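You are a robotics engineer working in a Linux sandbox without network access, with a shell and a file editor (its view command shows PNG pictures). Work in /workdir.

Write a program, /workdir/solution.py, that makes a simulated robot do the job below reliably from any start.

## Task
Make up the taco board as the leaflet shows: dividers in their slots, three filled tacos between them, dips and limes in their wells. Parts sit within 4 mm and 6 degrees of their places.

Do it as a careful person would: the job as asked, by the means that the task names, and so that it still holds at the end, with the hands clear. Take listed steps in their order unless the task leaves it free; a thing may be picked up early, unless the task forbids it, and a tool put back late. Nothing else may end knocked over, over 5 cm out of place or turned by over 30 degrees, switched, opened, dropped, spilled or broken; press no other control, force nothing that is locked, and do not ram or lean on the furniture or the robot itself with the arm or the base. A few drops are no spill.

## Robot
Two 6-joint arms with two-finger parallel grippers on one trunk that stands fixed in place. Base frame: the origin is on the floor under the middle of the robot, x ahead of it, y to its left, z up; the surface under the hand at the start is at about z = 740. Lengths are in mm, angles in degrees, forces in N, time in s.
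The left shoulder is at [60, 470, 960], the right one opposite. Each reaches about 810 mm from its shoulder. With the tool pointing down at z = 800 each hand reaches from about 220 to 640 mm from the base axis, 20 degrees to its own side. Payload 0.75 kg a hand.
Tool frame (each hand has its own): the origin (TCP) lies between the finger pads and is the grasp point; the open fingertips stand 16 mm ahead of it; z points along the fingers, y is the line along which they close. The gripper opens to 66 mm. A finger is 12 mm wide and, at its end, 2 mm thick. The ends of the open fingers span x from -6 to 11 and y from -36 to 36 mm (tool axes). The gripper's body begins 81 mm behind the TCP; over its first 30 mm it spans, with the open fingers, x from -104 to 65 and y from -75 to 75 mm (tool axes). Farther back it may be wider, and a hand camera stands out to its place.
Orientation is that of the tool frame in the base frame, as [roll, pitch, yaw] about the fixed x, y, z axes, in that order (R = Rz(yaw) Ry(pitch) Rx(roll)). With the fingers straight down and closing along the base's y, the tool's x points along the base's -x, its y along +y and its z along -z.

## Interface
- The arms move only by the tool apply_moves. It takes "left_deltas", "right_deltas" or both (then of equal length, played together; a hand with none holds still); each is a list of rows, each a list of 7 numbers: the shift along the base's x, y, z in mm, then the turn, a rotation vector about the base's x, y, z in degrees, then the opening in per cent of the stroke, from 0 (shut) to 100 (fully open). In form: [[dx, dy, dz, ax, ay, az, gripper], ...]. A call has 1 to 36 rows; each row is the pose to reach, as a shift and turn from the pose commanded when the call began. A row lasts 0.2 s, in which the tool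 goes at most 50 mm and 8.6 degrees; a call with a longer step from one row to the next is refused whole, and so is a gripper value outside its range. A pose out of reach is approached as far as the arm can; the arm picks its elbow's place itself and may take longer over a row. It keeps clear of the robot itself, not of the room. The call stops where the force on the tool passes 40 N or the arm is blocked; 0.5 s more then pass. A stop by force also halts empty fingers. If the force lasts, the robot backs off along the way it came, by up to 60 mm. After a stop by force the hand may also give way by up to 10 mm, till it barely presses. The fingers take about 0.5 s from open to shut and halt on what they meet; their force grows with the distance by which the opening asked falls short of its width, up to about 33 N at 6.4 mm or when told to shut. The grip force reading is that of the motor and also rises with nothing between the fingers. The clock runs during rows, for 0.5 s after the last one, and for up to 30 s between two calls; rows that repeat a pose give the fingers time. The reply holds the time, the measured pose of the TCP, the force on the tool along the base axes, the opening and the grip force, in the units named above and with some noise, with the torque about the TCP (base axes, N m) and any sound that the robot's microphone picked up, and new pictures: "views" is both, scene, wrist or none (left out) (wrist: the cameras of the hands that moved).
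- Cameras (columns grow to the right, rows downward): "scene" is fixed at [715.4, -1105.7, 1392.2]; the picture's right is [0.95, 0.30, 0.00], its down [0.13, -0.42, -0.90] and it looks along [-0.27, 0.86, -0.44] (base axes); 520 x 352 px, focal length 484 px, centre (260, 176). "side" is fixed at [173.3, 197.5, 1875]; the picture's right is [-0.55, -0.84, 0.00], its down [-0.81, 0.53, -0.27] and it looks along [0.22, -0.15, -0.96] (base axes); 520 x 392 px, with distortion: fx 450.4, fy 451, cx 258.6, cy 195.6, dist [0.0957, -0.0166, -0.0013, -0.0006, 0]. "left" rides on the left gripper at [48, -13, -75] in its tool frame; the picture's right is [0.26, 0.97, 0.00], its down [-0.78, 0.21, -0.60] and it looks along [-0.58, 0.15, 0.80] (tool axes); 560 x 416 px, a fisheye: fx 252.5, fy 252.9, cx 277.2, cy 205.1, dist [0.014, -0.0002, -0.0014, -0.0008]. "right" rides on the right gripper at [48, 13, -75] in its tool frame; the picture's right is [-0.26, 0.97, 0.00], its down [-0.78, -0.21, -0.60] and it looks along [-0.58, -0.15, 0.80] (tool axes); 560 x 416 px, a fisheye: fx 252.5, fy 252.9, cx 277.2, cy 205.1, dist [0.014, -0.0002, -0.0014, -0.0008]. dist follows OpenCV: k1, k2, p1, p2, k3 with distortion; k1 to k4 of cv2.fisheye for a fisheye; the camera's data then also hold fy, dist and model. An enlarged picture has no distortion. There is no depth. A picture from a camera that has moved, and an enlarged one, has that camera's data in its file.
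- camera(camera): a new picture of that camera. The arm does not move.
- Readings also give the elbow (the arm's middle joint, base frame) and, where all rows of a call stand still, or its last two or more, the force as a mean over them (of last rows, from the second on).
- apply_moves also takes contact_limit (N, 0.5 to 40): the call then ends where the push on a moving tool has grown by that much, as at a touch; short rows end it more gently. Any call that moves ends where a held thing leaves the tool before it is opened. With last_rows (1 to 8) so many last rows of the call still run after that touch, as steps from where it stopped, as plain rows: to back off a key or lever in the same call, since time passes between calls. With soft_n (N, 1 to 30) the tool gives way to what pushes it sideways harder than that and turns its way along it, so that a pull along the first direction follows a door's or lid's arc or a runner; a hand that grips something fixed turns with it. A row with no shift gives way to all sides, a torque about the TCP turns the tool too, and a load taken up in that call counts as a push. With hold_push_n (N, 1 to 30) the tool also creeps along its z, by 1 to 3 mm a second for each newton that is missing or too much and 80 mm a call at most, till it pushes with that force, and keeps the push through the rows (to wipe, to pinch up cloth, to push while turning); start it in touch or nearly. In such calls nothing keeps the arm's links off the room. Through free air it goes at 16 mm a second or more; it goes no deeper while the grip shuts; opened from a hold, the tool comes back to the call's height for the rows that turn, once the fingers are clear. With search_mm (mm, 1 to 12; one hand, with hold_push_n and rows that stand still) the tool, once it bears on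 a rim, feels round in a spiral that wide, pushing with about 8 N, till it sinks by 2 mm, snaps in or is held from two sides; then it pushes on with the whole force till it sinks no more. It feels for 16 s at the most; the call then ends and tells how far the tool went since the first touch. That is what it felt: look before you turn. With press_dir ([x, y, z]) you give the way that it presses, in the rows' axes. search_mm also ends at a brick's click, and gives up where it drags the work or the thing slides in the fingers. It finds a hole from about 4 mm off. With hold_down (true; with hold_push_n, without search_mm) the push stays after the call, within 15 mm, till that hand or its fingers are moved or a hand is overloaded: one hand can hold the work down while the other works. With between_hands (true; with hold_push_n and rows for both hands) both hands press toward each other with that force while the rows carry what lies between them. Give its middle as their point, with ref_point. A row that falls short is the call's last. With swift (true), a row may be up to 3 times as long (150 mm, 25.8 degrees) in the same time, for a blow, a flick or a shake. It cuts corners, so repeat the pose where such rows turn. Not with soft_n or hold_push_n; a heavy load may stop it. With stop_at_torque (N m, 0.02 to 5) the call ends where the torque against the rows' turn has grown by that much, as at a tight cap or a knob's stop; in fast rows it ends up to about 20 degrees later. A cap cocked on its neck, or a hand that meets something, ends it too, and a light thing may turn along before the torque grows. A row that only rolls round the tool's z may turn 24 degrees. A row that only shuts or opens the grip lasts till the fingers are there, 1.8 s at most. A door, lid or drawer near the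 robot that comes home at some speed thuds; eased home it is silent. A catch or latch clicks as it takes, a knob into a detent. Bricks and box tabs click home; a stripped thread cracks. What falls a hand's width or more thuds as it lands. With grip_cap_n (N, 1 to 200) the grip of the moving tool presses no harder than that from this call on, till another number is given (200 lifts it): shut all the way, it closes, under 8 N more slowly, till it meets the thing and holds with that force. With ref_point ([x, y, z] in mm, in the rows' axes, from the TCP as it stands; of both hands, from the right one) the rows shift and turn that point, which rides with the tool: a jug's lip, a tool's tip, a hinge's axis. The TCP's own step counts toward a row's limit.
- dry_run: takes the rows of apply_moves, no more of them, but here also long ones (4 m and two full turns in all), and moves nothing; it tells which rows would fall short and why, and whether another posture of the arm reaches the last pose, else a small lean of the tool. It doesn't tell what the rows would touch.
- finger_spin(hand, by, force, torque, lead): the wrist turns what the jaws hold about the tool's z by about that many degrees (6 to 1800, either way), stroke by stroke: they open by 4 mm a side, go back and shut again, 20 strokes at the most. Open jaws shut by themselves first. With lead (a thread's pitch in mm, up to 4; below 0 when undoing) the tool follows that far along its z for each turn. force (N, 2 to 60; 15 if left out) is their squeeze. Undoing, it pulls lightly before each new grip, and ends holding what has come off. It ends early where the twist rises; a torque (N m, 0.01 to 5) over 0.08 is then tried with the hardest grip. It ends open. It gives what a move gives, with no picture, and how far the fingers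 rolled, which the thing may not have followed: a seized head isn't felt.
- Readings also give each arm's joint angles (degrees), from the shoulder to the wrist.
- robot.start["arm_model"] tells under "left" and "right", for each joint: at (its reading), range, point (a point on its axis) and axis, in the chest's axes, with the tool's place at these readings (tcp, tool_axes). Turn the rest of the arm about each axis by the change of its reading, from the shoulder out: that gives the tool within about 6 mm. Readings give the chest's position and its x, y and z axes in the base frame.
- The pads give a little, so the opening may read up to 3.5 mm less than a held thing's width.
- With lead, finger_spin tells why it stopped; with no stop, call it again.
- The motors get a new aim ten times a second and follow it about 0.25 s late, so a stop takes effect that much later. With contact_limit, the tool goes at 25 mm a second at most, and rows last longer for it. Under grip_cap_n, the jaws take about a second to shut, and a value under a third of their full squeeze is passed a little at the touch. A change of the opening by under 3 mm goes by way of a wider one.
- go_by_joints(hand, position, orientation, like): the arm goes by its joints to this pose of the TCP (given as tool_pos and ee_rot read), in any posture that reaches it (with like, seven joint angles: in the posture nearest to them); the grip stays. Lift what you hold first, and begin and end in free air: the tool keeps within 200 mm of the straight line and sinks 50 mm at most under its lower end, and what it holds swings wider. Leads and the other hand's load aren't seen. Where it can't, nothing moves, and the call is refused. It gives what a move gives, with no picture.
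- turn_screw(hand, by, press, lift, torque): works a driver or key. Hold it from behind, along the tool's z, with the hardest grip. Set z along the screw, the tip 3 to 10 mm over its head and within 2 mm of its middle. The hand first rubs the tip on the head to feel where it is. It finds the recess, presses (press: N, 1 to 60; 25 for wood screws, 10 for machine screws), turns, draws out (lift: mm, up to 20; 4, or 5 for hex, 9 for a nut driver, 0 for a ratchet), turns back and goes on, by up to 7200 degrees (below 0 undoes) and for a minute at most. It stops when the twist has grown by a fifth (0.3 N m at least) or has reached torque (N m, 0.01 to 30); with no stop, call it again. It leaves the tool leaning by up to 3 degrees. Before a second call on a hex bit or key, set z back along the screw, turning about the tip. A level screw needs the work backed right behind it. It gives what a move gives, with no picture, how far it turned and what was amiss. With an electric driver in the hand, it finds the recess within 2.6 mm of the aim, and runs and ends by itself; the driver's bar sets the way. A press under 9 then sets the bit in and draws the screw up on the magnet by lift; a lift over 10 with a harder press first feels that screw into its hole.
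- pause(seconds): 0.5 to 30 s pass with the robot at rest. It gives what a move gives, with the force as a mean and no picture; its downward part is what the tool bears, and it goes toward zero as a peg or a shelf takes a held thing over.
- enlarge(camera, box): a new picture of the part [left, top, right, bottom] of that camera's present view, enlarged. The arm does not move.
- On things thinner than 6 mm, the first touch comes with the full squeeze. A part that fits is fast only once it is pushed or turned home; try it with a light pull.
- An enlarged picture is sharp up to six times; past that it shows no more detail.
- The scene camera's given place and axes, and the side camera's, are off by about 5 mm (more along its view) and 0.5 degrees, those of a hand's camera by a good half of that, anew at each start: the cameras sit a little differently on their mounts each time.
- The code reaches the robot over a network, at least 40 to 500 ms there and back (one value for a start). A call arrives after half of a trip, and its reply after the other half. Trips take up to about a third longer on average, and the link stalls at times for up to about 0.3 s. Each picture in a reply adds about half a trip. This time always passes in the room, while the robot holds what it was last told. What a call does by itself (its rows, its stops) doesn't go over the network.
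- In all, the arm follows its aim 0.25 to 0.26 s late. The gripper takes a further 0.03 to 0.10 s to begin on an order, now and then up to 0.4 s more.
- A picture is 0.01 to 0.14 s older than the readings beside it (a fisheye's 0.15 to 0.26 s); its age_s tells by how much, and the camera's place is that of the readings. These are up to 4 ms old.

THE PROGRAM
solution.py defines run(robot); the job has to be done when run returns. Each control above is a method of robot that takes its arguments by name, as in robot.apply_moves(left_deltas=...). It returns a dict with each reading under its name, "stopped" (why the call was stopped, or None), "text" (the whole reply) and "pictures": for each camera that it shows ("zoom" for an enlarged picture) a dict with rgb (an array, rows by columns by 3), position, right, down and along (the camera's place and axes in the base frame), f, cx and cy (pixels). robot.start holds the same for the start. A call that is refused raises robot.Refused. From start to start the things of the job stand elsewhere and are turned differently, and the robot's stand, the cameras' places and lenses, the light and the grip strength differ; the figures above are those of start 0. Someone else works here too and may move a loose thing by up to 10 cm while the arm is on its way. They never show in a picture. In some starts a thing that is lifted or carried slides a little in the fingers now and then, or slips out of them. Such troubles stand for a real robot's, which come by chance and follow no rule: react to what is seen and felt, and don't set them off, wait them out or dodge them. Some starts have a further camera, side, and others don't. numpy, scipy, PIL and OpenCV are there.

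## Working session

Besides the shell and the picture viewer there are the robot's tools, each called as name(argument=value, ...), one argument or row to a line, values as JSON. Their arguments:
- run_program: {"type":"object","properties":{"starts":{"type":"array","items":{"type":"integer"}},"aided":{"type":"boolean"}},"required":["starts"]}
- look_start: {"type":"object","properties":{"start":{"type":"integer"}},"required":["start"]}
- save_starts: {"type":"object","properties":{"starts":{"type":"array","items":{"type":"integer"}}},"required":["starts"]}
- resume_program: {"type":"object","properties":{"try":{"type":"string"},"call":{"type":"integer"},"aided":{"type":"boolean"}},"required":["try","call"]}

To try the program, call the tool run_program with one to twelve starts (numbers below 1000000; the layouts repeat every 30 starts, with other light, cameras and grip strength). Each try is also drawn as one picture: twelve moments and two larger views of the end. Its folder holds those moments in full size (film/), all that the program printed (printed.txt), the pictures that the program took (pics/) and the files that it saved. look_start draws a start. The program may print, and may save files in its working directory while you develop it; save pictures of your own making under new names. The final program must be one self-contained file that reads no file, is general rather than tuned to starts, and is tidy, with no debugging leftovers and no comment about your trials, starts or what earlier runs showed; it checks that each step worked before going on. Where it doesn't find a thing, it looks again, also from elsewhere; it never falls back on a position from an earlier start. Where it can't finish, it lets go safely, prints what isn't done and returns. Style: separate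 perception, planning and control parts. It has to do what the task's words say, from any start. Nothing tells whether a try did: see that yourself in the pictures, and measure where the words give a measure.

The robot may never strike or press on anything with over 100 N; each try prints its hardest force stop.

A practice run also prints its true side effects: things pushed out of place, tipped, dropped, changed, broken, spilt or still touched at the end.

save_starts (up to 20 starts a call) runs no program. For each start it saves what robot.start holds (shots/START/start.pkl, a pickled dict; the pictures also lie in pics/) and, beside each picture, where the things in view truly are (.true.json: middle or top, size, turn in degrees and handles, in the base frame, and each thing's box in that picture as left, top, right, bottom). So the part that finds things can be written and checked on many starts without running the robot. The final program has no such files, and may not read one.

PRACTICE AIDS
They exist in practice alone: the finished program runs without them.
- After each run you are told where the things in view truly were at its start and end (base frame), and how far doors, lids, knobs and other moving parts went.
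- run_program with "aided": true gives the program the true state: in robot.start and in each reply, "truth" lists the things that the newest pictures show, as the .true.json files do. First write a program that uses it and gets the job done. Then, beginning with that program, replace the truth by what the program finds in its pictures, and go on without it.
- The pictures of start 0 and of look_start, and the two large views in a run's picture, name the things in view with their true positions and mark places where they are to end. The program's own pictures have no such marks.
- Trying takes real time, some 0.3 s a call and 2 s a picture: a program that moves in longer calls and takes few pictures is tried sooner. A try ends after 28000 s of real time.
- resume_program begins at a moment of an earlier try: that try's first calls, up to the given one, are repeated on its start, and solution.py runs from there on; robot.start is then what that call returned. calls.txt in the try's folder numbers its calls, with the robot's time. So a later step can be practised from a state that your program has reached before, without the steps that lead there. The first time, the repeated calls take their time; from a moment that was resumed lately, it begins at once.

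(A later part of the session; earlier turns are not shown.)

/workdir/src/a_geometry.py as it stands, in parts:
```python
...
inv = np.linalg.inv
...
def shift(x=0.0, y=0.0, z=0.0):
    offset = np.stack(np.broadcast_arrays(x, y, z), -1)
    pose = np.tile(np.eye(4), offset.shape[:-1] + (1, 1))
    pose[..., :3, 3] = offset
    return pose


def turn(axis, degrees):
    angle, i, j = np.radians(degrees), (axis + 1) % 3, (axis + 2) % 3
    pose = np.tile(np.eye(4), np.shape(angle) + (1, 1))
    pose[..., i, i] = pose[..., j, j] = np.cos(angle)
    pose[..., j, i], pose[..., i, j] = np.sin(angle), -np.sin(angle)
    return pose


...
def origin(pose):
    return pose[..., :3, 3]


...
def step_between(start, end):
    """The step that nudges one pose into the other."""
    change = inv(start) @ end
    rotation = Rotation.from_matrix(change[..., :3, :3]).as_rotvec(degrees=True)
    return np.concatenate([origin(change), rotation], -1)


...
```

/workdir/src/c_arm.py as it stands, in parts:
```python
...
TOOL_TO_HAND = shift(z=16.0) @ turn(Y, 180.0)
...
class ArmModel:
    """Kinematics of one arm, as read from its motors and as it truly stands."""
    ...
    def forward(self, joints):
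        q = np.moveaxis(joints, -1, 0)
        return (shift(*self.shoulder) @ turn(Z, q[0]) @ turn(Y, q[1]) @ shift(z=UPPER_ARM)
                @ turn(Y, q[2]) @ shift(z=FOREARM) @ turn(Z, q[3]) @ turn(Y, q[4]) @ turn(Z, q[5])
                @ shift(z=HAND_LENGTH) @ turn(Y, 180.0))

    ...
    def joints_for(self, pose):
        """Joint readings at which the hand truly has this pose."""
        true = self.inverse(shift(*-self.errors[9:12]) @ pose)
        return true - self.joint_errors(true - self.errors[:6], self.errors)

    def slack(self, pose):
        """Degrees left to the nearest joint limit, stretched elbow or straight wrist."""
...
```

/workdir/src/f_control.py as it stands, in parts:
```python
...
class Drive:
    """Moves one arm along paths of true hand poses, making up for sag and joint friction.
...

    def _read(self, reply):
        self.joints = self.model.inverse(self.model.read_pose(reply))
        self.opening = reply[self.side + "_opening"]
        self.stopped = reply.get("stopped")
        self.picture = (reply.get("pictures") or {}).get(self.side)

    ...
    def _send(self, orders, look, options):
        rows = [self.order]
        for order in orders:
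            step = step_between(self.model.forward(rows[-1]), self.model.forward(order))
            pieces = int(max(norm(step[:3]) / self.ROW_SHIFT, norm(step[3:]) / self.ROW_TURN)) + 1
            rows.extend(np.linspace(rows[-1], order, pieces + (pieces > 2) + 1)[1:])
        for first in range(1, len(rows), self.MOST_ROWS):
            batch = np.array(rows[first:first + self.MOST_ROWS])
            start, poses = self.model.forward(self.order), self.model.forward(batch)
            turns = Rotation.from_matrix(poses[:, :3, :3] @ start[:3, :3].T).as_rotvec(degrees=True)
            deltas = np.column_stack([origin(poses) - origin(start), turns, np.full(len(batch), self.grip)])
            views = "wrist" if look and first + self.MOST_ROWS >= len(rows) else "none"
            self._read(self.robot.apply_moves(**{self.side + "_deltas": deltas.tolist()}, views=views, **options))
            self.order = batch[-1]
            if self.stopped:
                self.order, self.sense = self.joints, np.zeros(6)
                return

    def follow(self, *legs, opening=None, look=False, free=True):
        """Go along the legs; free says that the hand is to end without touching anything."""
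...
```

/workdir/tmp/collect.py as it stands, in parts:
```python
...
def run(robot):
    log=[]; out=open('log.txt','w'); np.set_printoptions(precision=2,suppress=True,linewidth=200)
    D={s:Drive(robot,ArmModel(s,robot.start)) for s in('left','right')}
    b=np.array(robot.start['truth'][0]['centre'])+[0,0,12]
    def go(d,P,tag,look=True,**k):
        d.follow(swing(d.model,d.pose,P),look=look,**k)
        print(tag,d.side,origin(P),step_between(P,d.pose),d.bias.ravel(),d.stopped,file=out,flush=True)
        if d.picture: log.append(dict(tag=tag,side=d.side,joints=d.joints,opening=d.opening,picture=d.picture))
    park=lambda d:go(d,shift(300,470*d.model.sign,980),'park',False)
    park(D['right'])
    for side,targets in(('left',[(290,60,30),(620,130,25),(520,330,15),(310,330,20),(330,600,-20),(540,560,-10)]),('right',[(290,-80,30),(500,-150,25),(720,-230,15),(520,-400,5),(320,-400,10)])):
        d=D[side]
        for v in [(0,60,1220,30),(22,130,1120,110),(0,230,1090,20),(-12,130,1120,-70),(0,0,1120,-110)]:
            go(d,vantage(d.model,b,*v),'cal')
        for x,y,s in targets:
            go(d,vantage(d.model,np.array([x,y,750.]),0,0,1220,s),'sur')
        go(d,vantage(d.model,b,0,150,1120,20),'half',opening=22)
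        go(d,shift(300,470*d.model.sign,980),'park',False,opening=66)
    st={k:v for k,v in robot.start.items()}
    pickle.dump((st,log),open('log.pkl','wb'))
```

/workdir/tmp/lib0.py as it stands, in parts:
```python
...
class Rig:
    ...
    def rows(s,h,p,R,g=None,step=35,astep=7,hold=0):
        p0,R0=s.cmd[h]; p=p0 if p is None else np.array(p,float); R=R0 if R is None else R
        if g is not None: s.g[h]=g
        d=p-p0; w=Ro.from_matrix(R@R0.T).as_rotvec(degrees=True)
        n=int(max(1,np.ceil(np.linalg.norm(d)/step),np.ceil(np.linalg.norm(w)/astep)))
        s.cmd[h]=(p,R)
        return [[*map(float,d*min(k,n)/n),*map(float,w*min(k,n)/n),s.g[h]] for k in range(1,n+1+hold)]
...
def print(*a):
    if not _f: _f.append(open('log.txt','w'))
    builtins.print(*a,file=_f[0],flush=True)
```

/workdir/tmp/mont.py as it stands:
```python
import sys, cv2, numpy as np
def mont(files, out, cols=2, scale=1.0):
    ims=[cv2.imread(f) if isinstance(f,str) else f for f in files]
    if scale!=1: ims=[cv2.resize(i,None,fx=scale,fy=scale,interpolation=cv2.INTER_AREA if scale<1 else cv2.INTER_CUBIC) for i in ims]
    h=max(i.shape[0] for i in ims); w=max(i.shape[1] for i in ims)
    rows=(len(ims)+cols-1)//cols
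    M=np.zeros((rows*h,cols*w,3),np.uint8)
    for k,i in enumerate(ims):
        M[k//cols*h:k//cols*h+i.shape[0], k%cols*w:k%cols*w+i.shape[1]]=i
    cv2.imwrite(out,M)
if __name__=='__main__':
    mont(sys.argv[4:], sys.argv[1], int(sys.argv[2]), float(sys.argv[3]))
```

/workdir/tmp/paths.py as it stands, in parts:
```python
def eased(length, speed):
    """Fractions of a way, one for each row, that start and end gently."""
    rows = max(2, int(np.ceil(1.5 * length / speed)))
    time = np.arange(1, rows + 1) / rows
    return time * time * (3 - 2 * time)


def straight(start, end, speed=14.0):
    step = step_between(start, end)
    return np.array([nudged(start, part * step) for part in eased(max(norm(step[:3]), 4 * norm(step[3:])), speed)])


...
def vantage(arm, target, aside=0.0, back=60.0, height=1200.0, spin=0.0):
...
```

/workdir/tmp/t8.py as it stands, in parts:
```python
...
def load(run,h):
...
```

```bash
cd /workdir && cat runs/008_start62/log.txt | cut -c1-150; python3 tmp/mont.py tmp/a.png 5 0.62 $(ls runs/008_start62/pics/*.png | grep -v 000_)
```

```text
park right [ 300. -470.  980.] [-0.36 -0.33 -2.   -0.1   0.2   0.2 ] [-0.01 -0.12 -0.08  0.03  0.16  0.12 -0.   -0.05 -0.18  0.07  0.07  0.05] None
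cal left [ 503.52  130.12 1007.11] [ 5.   -2.08 -4.11  0.14 -0.47 -0.2 ] [0. 0. 0. 0. 0. 0. 0. 0. 0. 0. 0. 0.] None
cal left [523.29 225.02 941.21] [-6.13 -1.82 -5.85  0.44  0.02  0.03] [0. 0. 0. 0. 0. 0. 0. 0. 0. 0. 0. 0.] None
cal left [451.14 170.26 913.75] [ 4.7  -1.38 -7.28  0.43  0.57 -0.25] [0. 0. 0. 0. 0. 0. 0. 0. 0. 0. 0. 0.] None
cal left [457.62 109.63 925.51] [-2.32  4.25 -4.56  0.01  0.27 -0.19] [0. 0. 0. 0. 0. 0. 0. 0. 0. 0. 0. 0.] None
cal left [523.73 114.63 905.38] [-0.52  1.63 -2.67  0.31  0.16  0.16] [ 0.01 -0.07 -0.02 -0.03  0.19  0.06  0.02 -0.17 -0.01 -0.01  0.44  0.13] None
sur left [ 290.    60.  1004.3] [-2.44  0.23 -3.5   0.6   0.7   0.1 ] [ 0.15 -0.26 -0.1  -0.15  0.07  0.27  0.08 -0.25 -0.2  -0.06  0.17  0.22] None
sur left [ 557.48  167.96 1012.23] [ 8.07 -4.34  0.44 -0.22 -0.29 -0.2 ] [ 0.15 -0.26 -0.1  -0.15  0.07  0.27  0.08 -0.25 -0.2  -0.06  0.17  0.22] Non
sur left [ 520.   330.  1004.3] [-0.7   2.29  0.    0.4   0.1  -0.27] [ 0.12 -0.17 -0.16 -0.26  0.04  0.16  0.02 -0.21 -0.34 -0.32  0.08 -0.04] None
sur left [ 310.   330.  1004.3] [ 4.37 -0.99 -1.   -0.3   0.1   0.25] [-0.12 -0.77  0.03 -0.03  0.19  0.05 -0.08 -0.47  0.11 -0.22  0.15 -0.08] None
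sur left [ 330.   600.  1004.3] [-2.08 -0.67 -0.3   0.1  -0.   -0.21] [-0.1  -0.64 -0.31 -0.06  0.22  0.01 -0.05 -0.18 -0.03 -0.29  0.22 -0.18] None
sur left [ 540.   560.  1004.3] [ 2.56  0.06 -0.5   0.3  -0.2   0.18] [ 0.01 -0.76  0.07 -0.25  0.25  0.24  0.   -0.45  0.13 -0.37  0.29 -0.08] None
half left [482.42 146.29 921.22] [ 3.26 -1.91 -1.87 -0.01  0.13  0.5 ] [ 0.01 -0.76  0.07 -0.25  0.25  0.24  0.   -0.45  0.13 -0.37  0.29 -0.08] None
park left [300. 470. 980.] [-1.41 -0.2  -1.2  -0.    0.4   0.1 ] [ 0.02 -0.8   0.02 -0.25  0.2   0.28  0.04 -0.47  0.01 -0.37  0.18  0.02] None
cal right [ 453.6     7.29 1026.15] [ 6.32  3.91 -3.47 -0.18  0.18 -0.21] [-0.01 -0.12 -0.08  0.03  0.16  0.12 -0.   -0.05 -0.18  0.07  0.07  0.05] No
cal right [545.6  -60.7  956.93] [-6.38 -0.22 -5.2  -0.36 -0.18 -0.39] [-0.01 -0.12 -0.08  0.03  0.16  0.12 -0.   -0.05 -0.18  0.07  0.07  0.05] None
cal right [467.78  24.49 913.75] [ 8.57  1.9  -4.02 -0.26  0.2  -0.03] [-0.01 -0.12 -0.08  0.03  0.16  0.12 -0.   -0.05 -0.18  0.07  0.07  0.05] None
cal right [429.6   68.3  938.46] [-3.82 -7.35 -4.02  0.08  0.38 -0.18] [-0.01 -0.12 -0.08  0.03  0.16  0.12 -0.   -0.05 -0.18  0.07  0.07  0.05] None
cal right [480.98  40.5  928.36] [-1.9  -6.06 -2.99 -0.17  0.15 -0.16] [-0.01 -0.12 -0.08  0.03  0.16  0.12 -0.   -0.05 -0.18  0.07  0.07  0.05] None
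sur right [ 290.   -80.  1004.3] [ 0.72  1.47  0.3  -0.2   0.1   0.03] [-0.06 -0.43  0.14  0.07  0.01  0.07 -0.13 -0.18  0.33  0.16 -0.26 -0.05] None
sur right [ 491.24 -156.37 1004.5 ] [ 0.04 -1.26 -2.26 -0.13  0.21 -0.01] [ 0.02 -0.44 -0.12  0.08  0.06  0.15 -0.09 -0.21  0.22  0.18 -0.15 -0.02] No
sur right [ 624.37 -264.77 1018.32] [13.27  3.92 24.74  0.68 -2.91 -0.25] [ 0.02 -0.44 -0.12  0.08  0.06  0.15 -0.09 -0.21  0.22  0.18 -0.15 -0.02] No
sur right [ 520.  -400.  1004.3] [ 0.51  1.09  0.1   0.1   0.2  -0.05] [-0.03 -0.65  0.02  0.04 -0.05  0.06 -0.11 -0.3   0.56  0.09 -0.41 -0.06] None
sur right [ 320.  -400.  1004.3] [-2.6  -1.89  0.3  -0.4   0.1  -0.37] [-0.03 -0.34 -0.08  0.31 -0.24 -0.07 -0.11 -0.17  0.32  0.21 -0.49 -0.36] None
half right [480.98  40.5  928.36] [ 9.45  2.74 -2.63  0.19 -0.28 -0.14] [-0.03 -0.34 -0.08  0.31 -0.24 -0.07 -0.11 -0.17  0.32  0.21 -0.49 -0.36] None
park right [ 300. -470.  980.] [ 0.76 -1.63 -1.9  -0.1  -0.2   0.1 ] [ 0.18 -0.4  -0.17  0.38 -0.06  0.19 -0.02 -0.19  0.11  0.24 -0.08 -0.24] None
```

View /workdir/tmp/a.png

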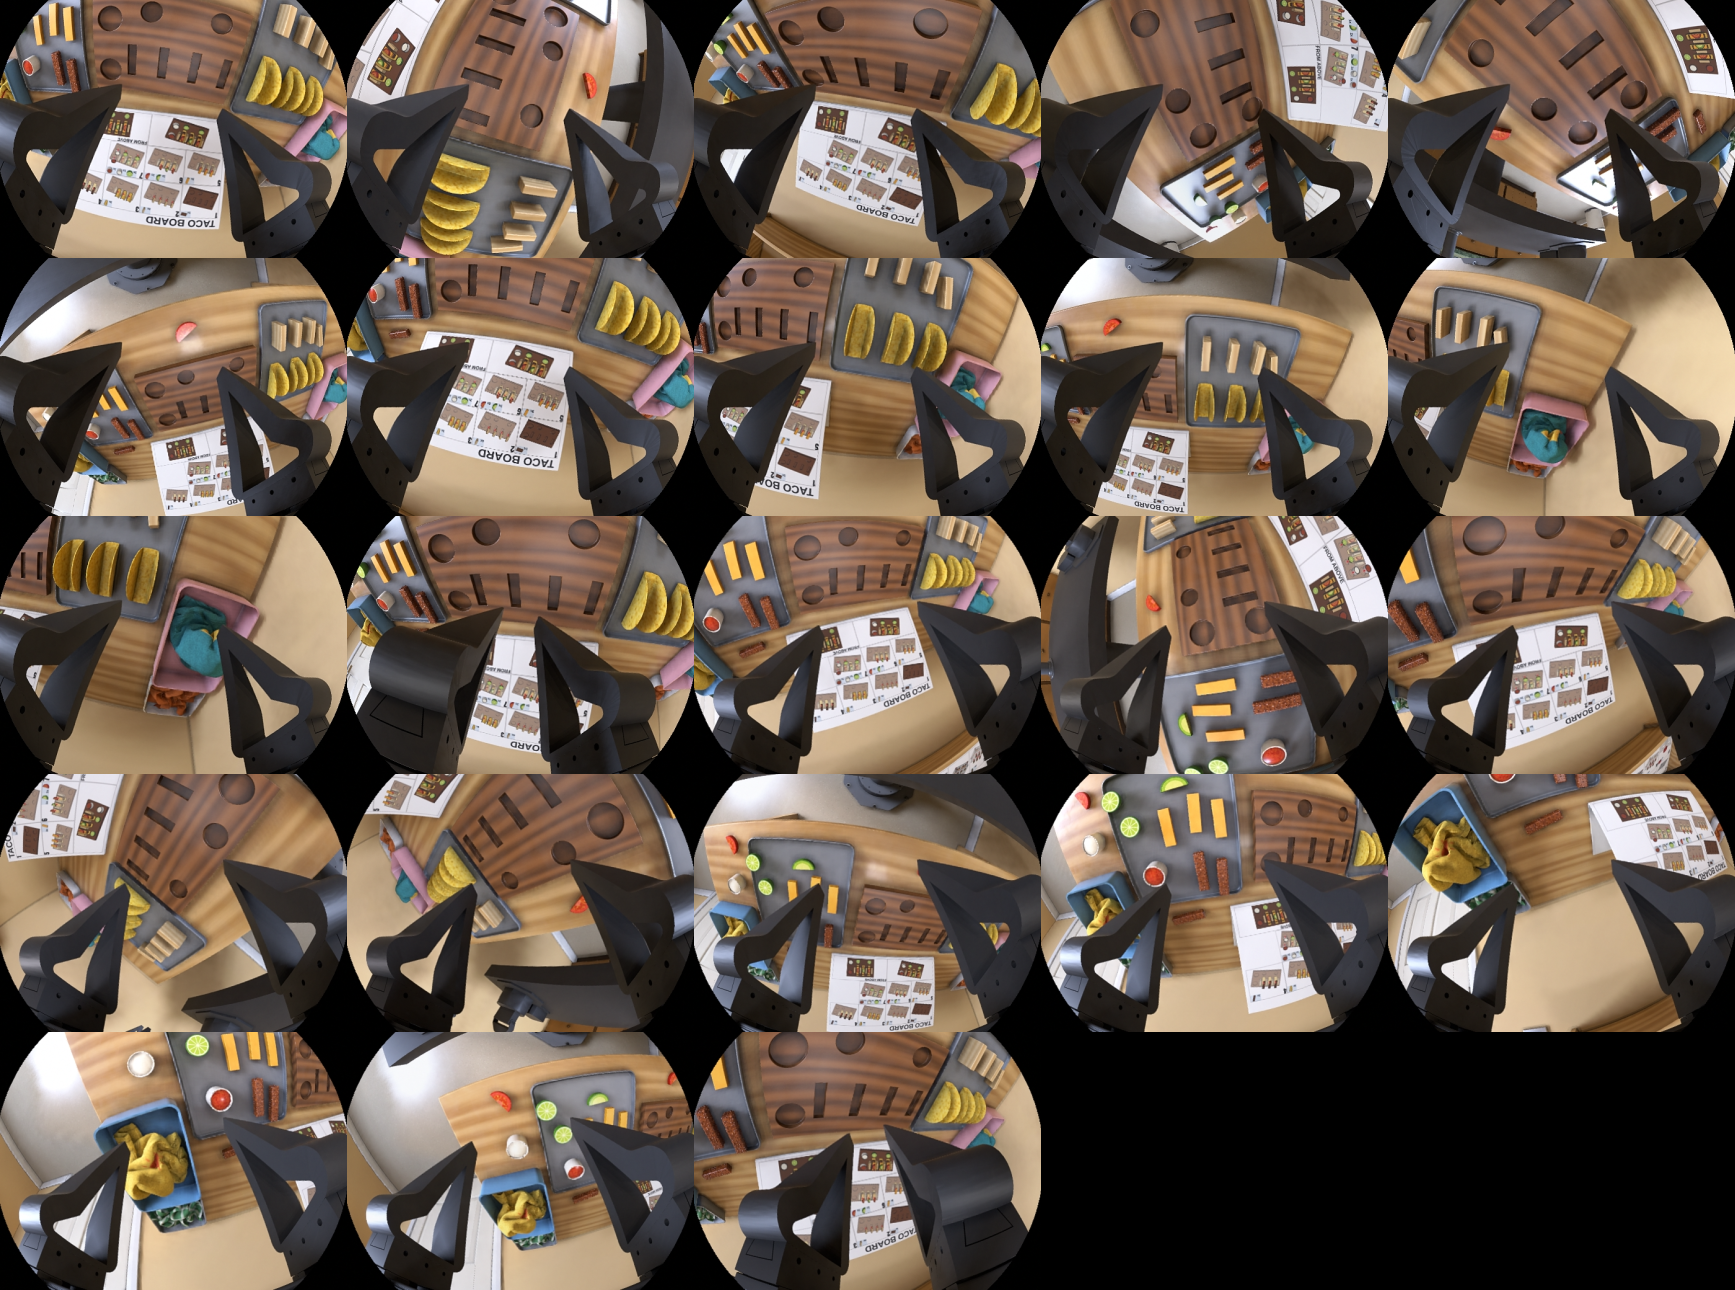

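```bash
cd /workdir && sed -n 20,24p runs/008_start62/calls.txt | cut -c1-300; cut -c1-80 runs/008_start60/log.txt | sed -n 19,24p; python3 - <<'E'
import pickle
exec(open('src/a_geometry.py').read()); exec(open('src/c_arm.py').read()); exec(open('tmp/paths.py').read())
np.set_printoptions(precision=2,suppress=True,linewidth=200)
for r in (60,62):
    st,L=pickle.load(open(f'runs/008_start{r}/log.pkl','rb')); a=ArmModel('right',st)
    for l,(x,y,s) in zip(L[17:22],[(290,-80,30),(500,-150,25),(720,-230,15),(520,-400,5),(320,-400,10)]):
        q=a.joints_for(vantage(a,np.array([x,y,750.]),0,0,1220,s)); print(q,l['joints']-q)
E
python3 tmp/mont.py tmp/a.png 3 1 shots/26/pics/000_scene.png shots/6/pics/000_scene.png shots/28/pics/000_scene.png shots/8/pics/000_scene.png shots/15/pics/000_side.png shots/2/pics/000_side.png
```

```text
20 88.1 s apply_moves
21 90.9 s apply_moves
22 93.3 s apply_moves
23 96.0 s apply_moves
24 98.8 s apply_moves
cal right [420.89  50.57 916.23] [-4.87 -4.84 -0.8  -0.22  0.29 -0.05] [-0.22 -0
sur right [ 290.   -80.  1004.3] [-0.95  0.4   1.5  -0.    0.1   0.03] [-0.25 -0
sur right [ 491.24 -156.37 1004.5 ] [ 3.01 -5.38 -1.8  -0.13 -0.09  0.09] [ 0.18
sur right [ 624.37 -264.77 1018.32] [10.61  3.57 17.47  0.63 -1.58 -0.02] [ 0.18
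sur right [ 520.  -400.  1004.3] [-1.61 -0.52  1.2  -0.1  -0.1  -0.05] [ 0.18 -0
sur right [ 320.  -400.  1004.3] [ 1.91  1.83  0.2   0.    0.2  -0.27] [ 0.09 -0
[59.47 29.97 60.98 -0.   89.05 30.  ] [ 0.08 -0.07 -0.19  0.05  0.34  0.05]
[36.03 48.67 30.19  0.   98.71 25.  ] [-0.61  0.04  0.27 -0.13 -0.34 -0.72]
[19.98 48.67 30.19 -0.   80.38 15.  ] [-0.    1.02 -5.35  0.2   2.64 -0.01]
[ 8.65 32.71 56.79 -0.   90.5   5.  ] [ 0.   -0.44  0.45 -0.11 -0.1   0.05]
[ 15.07  -5.14 103.7   -0.    81.44  10.  ] [ 0.28  0.56 -0.55  0.04  0.19  0.54]
[59.47 29.97 60.98 -0.   89.05 30.  ] [ 0.17  0.44 -0.73 -0.12  0.47  0.15]
[36.03 48.67 30.19  0.   98.71 25.  ] [-0.11  0.03  0.38 -0.03 -0.17 -0.11]
[19.98 48.67 30.19 -0.   80.38 15.  ] [ 0.08 -0.23 -4.26 -0.14  1.5   0.34]
[ 8.65 32.71 56.79 -0.   90.5   5.  ] [ 0.07  0.3  -0.48  0.12  0.37  0.13]
[ 15.07  -5.14 103.7   -0.    81.44  10.  ] [ 0.   -0.44  0.34 -0.38  0.27  0.42]
```

View /workdir/tmp/a.png

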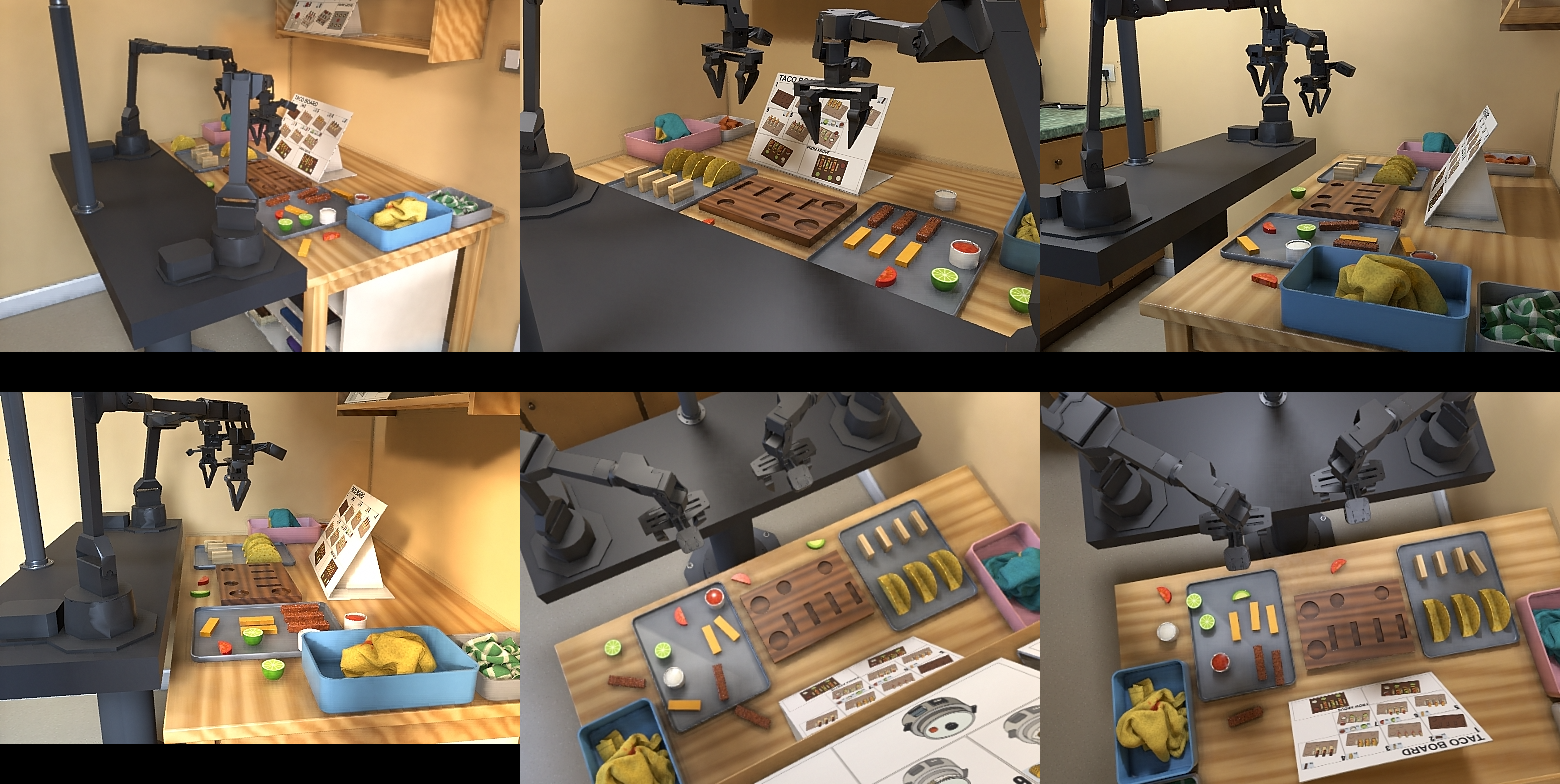

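```bash
cd /workdir && python3 - <<'E'
import re
p='src/f_control.py'; s=open(p).read()
s=s.replace("step = step_between(self.model.forward(rows[-1]), self.model.forward(order))","step = step_between(self._tool(rows[-1]), self._tool(order))")
s=s.replace("start, poses = self.model.forward(self.order), self.model.forward(batch)","start, poses = self._tool(self.order), self._tool(batch)")
s=s.replace("    def _read(self, reply):","    def _tool(self, order):\n        return self.model.forward(order) @ inv(TOOL_TO_HAND)\n\n    def _read(self, reply):")
open(p,'w').write(s)
p='tmp/paths.py'; s=open(p).read()
s=s.replace("rows = max(2, int(np.ceil(1.5 * length / speed)))","rows = int(np.ceil(max(2, 1.9 * length / speed, 2.0 * length ** (1 / 3))))")
s=s.replace("return time * time * (3 - 2 * time)","return time ** 3 * (10 - 15 * time + 6 * time ** 2)")
open(p,'w').write(s)
p='tmp/collect.py'; s=open(p).read()
s=s.replace("        go(d,vantage(d.model,b,0,150,1120,20),'half',opening=22)\n","""        go(d,vantage(d.model,b,0,150,1120,20),'half',opening=22)
        rng=np.random.default_rng(int(b.sum()))
        for k in range(2):
            while True:
                P=shift(rng.uniform(260,560),rng.uniform(-50,450)*d.model.sign,890)@turn(Z,rng.uniform(-90,90))@turn(Y,-rng.choice([0,0,15,30]))
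                if d.model.slack(P)>3: break
            go(d,P,'hov',False)
            for dz in(0,0,-30,0,30):
                P=shift(*rng.normal(0,2,2),dz+rng.normal(0,1))@P
                d.follow(straight(d.pose,P)); print('fine',dz,d.side,origin(P),step_between(P,d.pose),file=out,flush=True)
""")
s=s.replace("    b=np.array","""    hist=[]; send=Drive._send
    def _send(self,orders,look,options):
        q0=self.joints; send(self,orders,look,options); hist.append((self.side,q0,np.array(orders),self.joints))
    Drive._send=_send
    b=np.array""").replace("pickle.dump((st,log),open('log.pkl','wb'))","pickle.dump((st,log),open('log.pkl','wb')); pickle.dump(hist,open('hist.pkl','wb'))")
open(p,'w').write(s)
E
cat src/a_geometry.py src/c_arm.py tmp/paths.py src/f_control.py tmp/collect.py > solution.py
```

```text
(no output)
```

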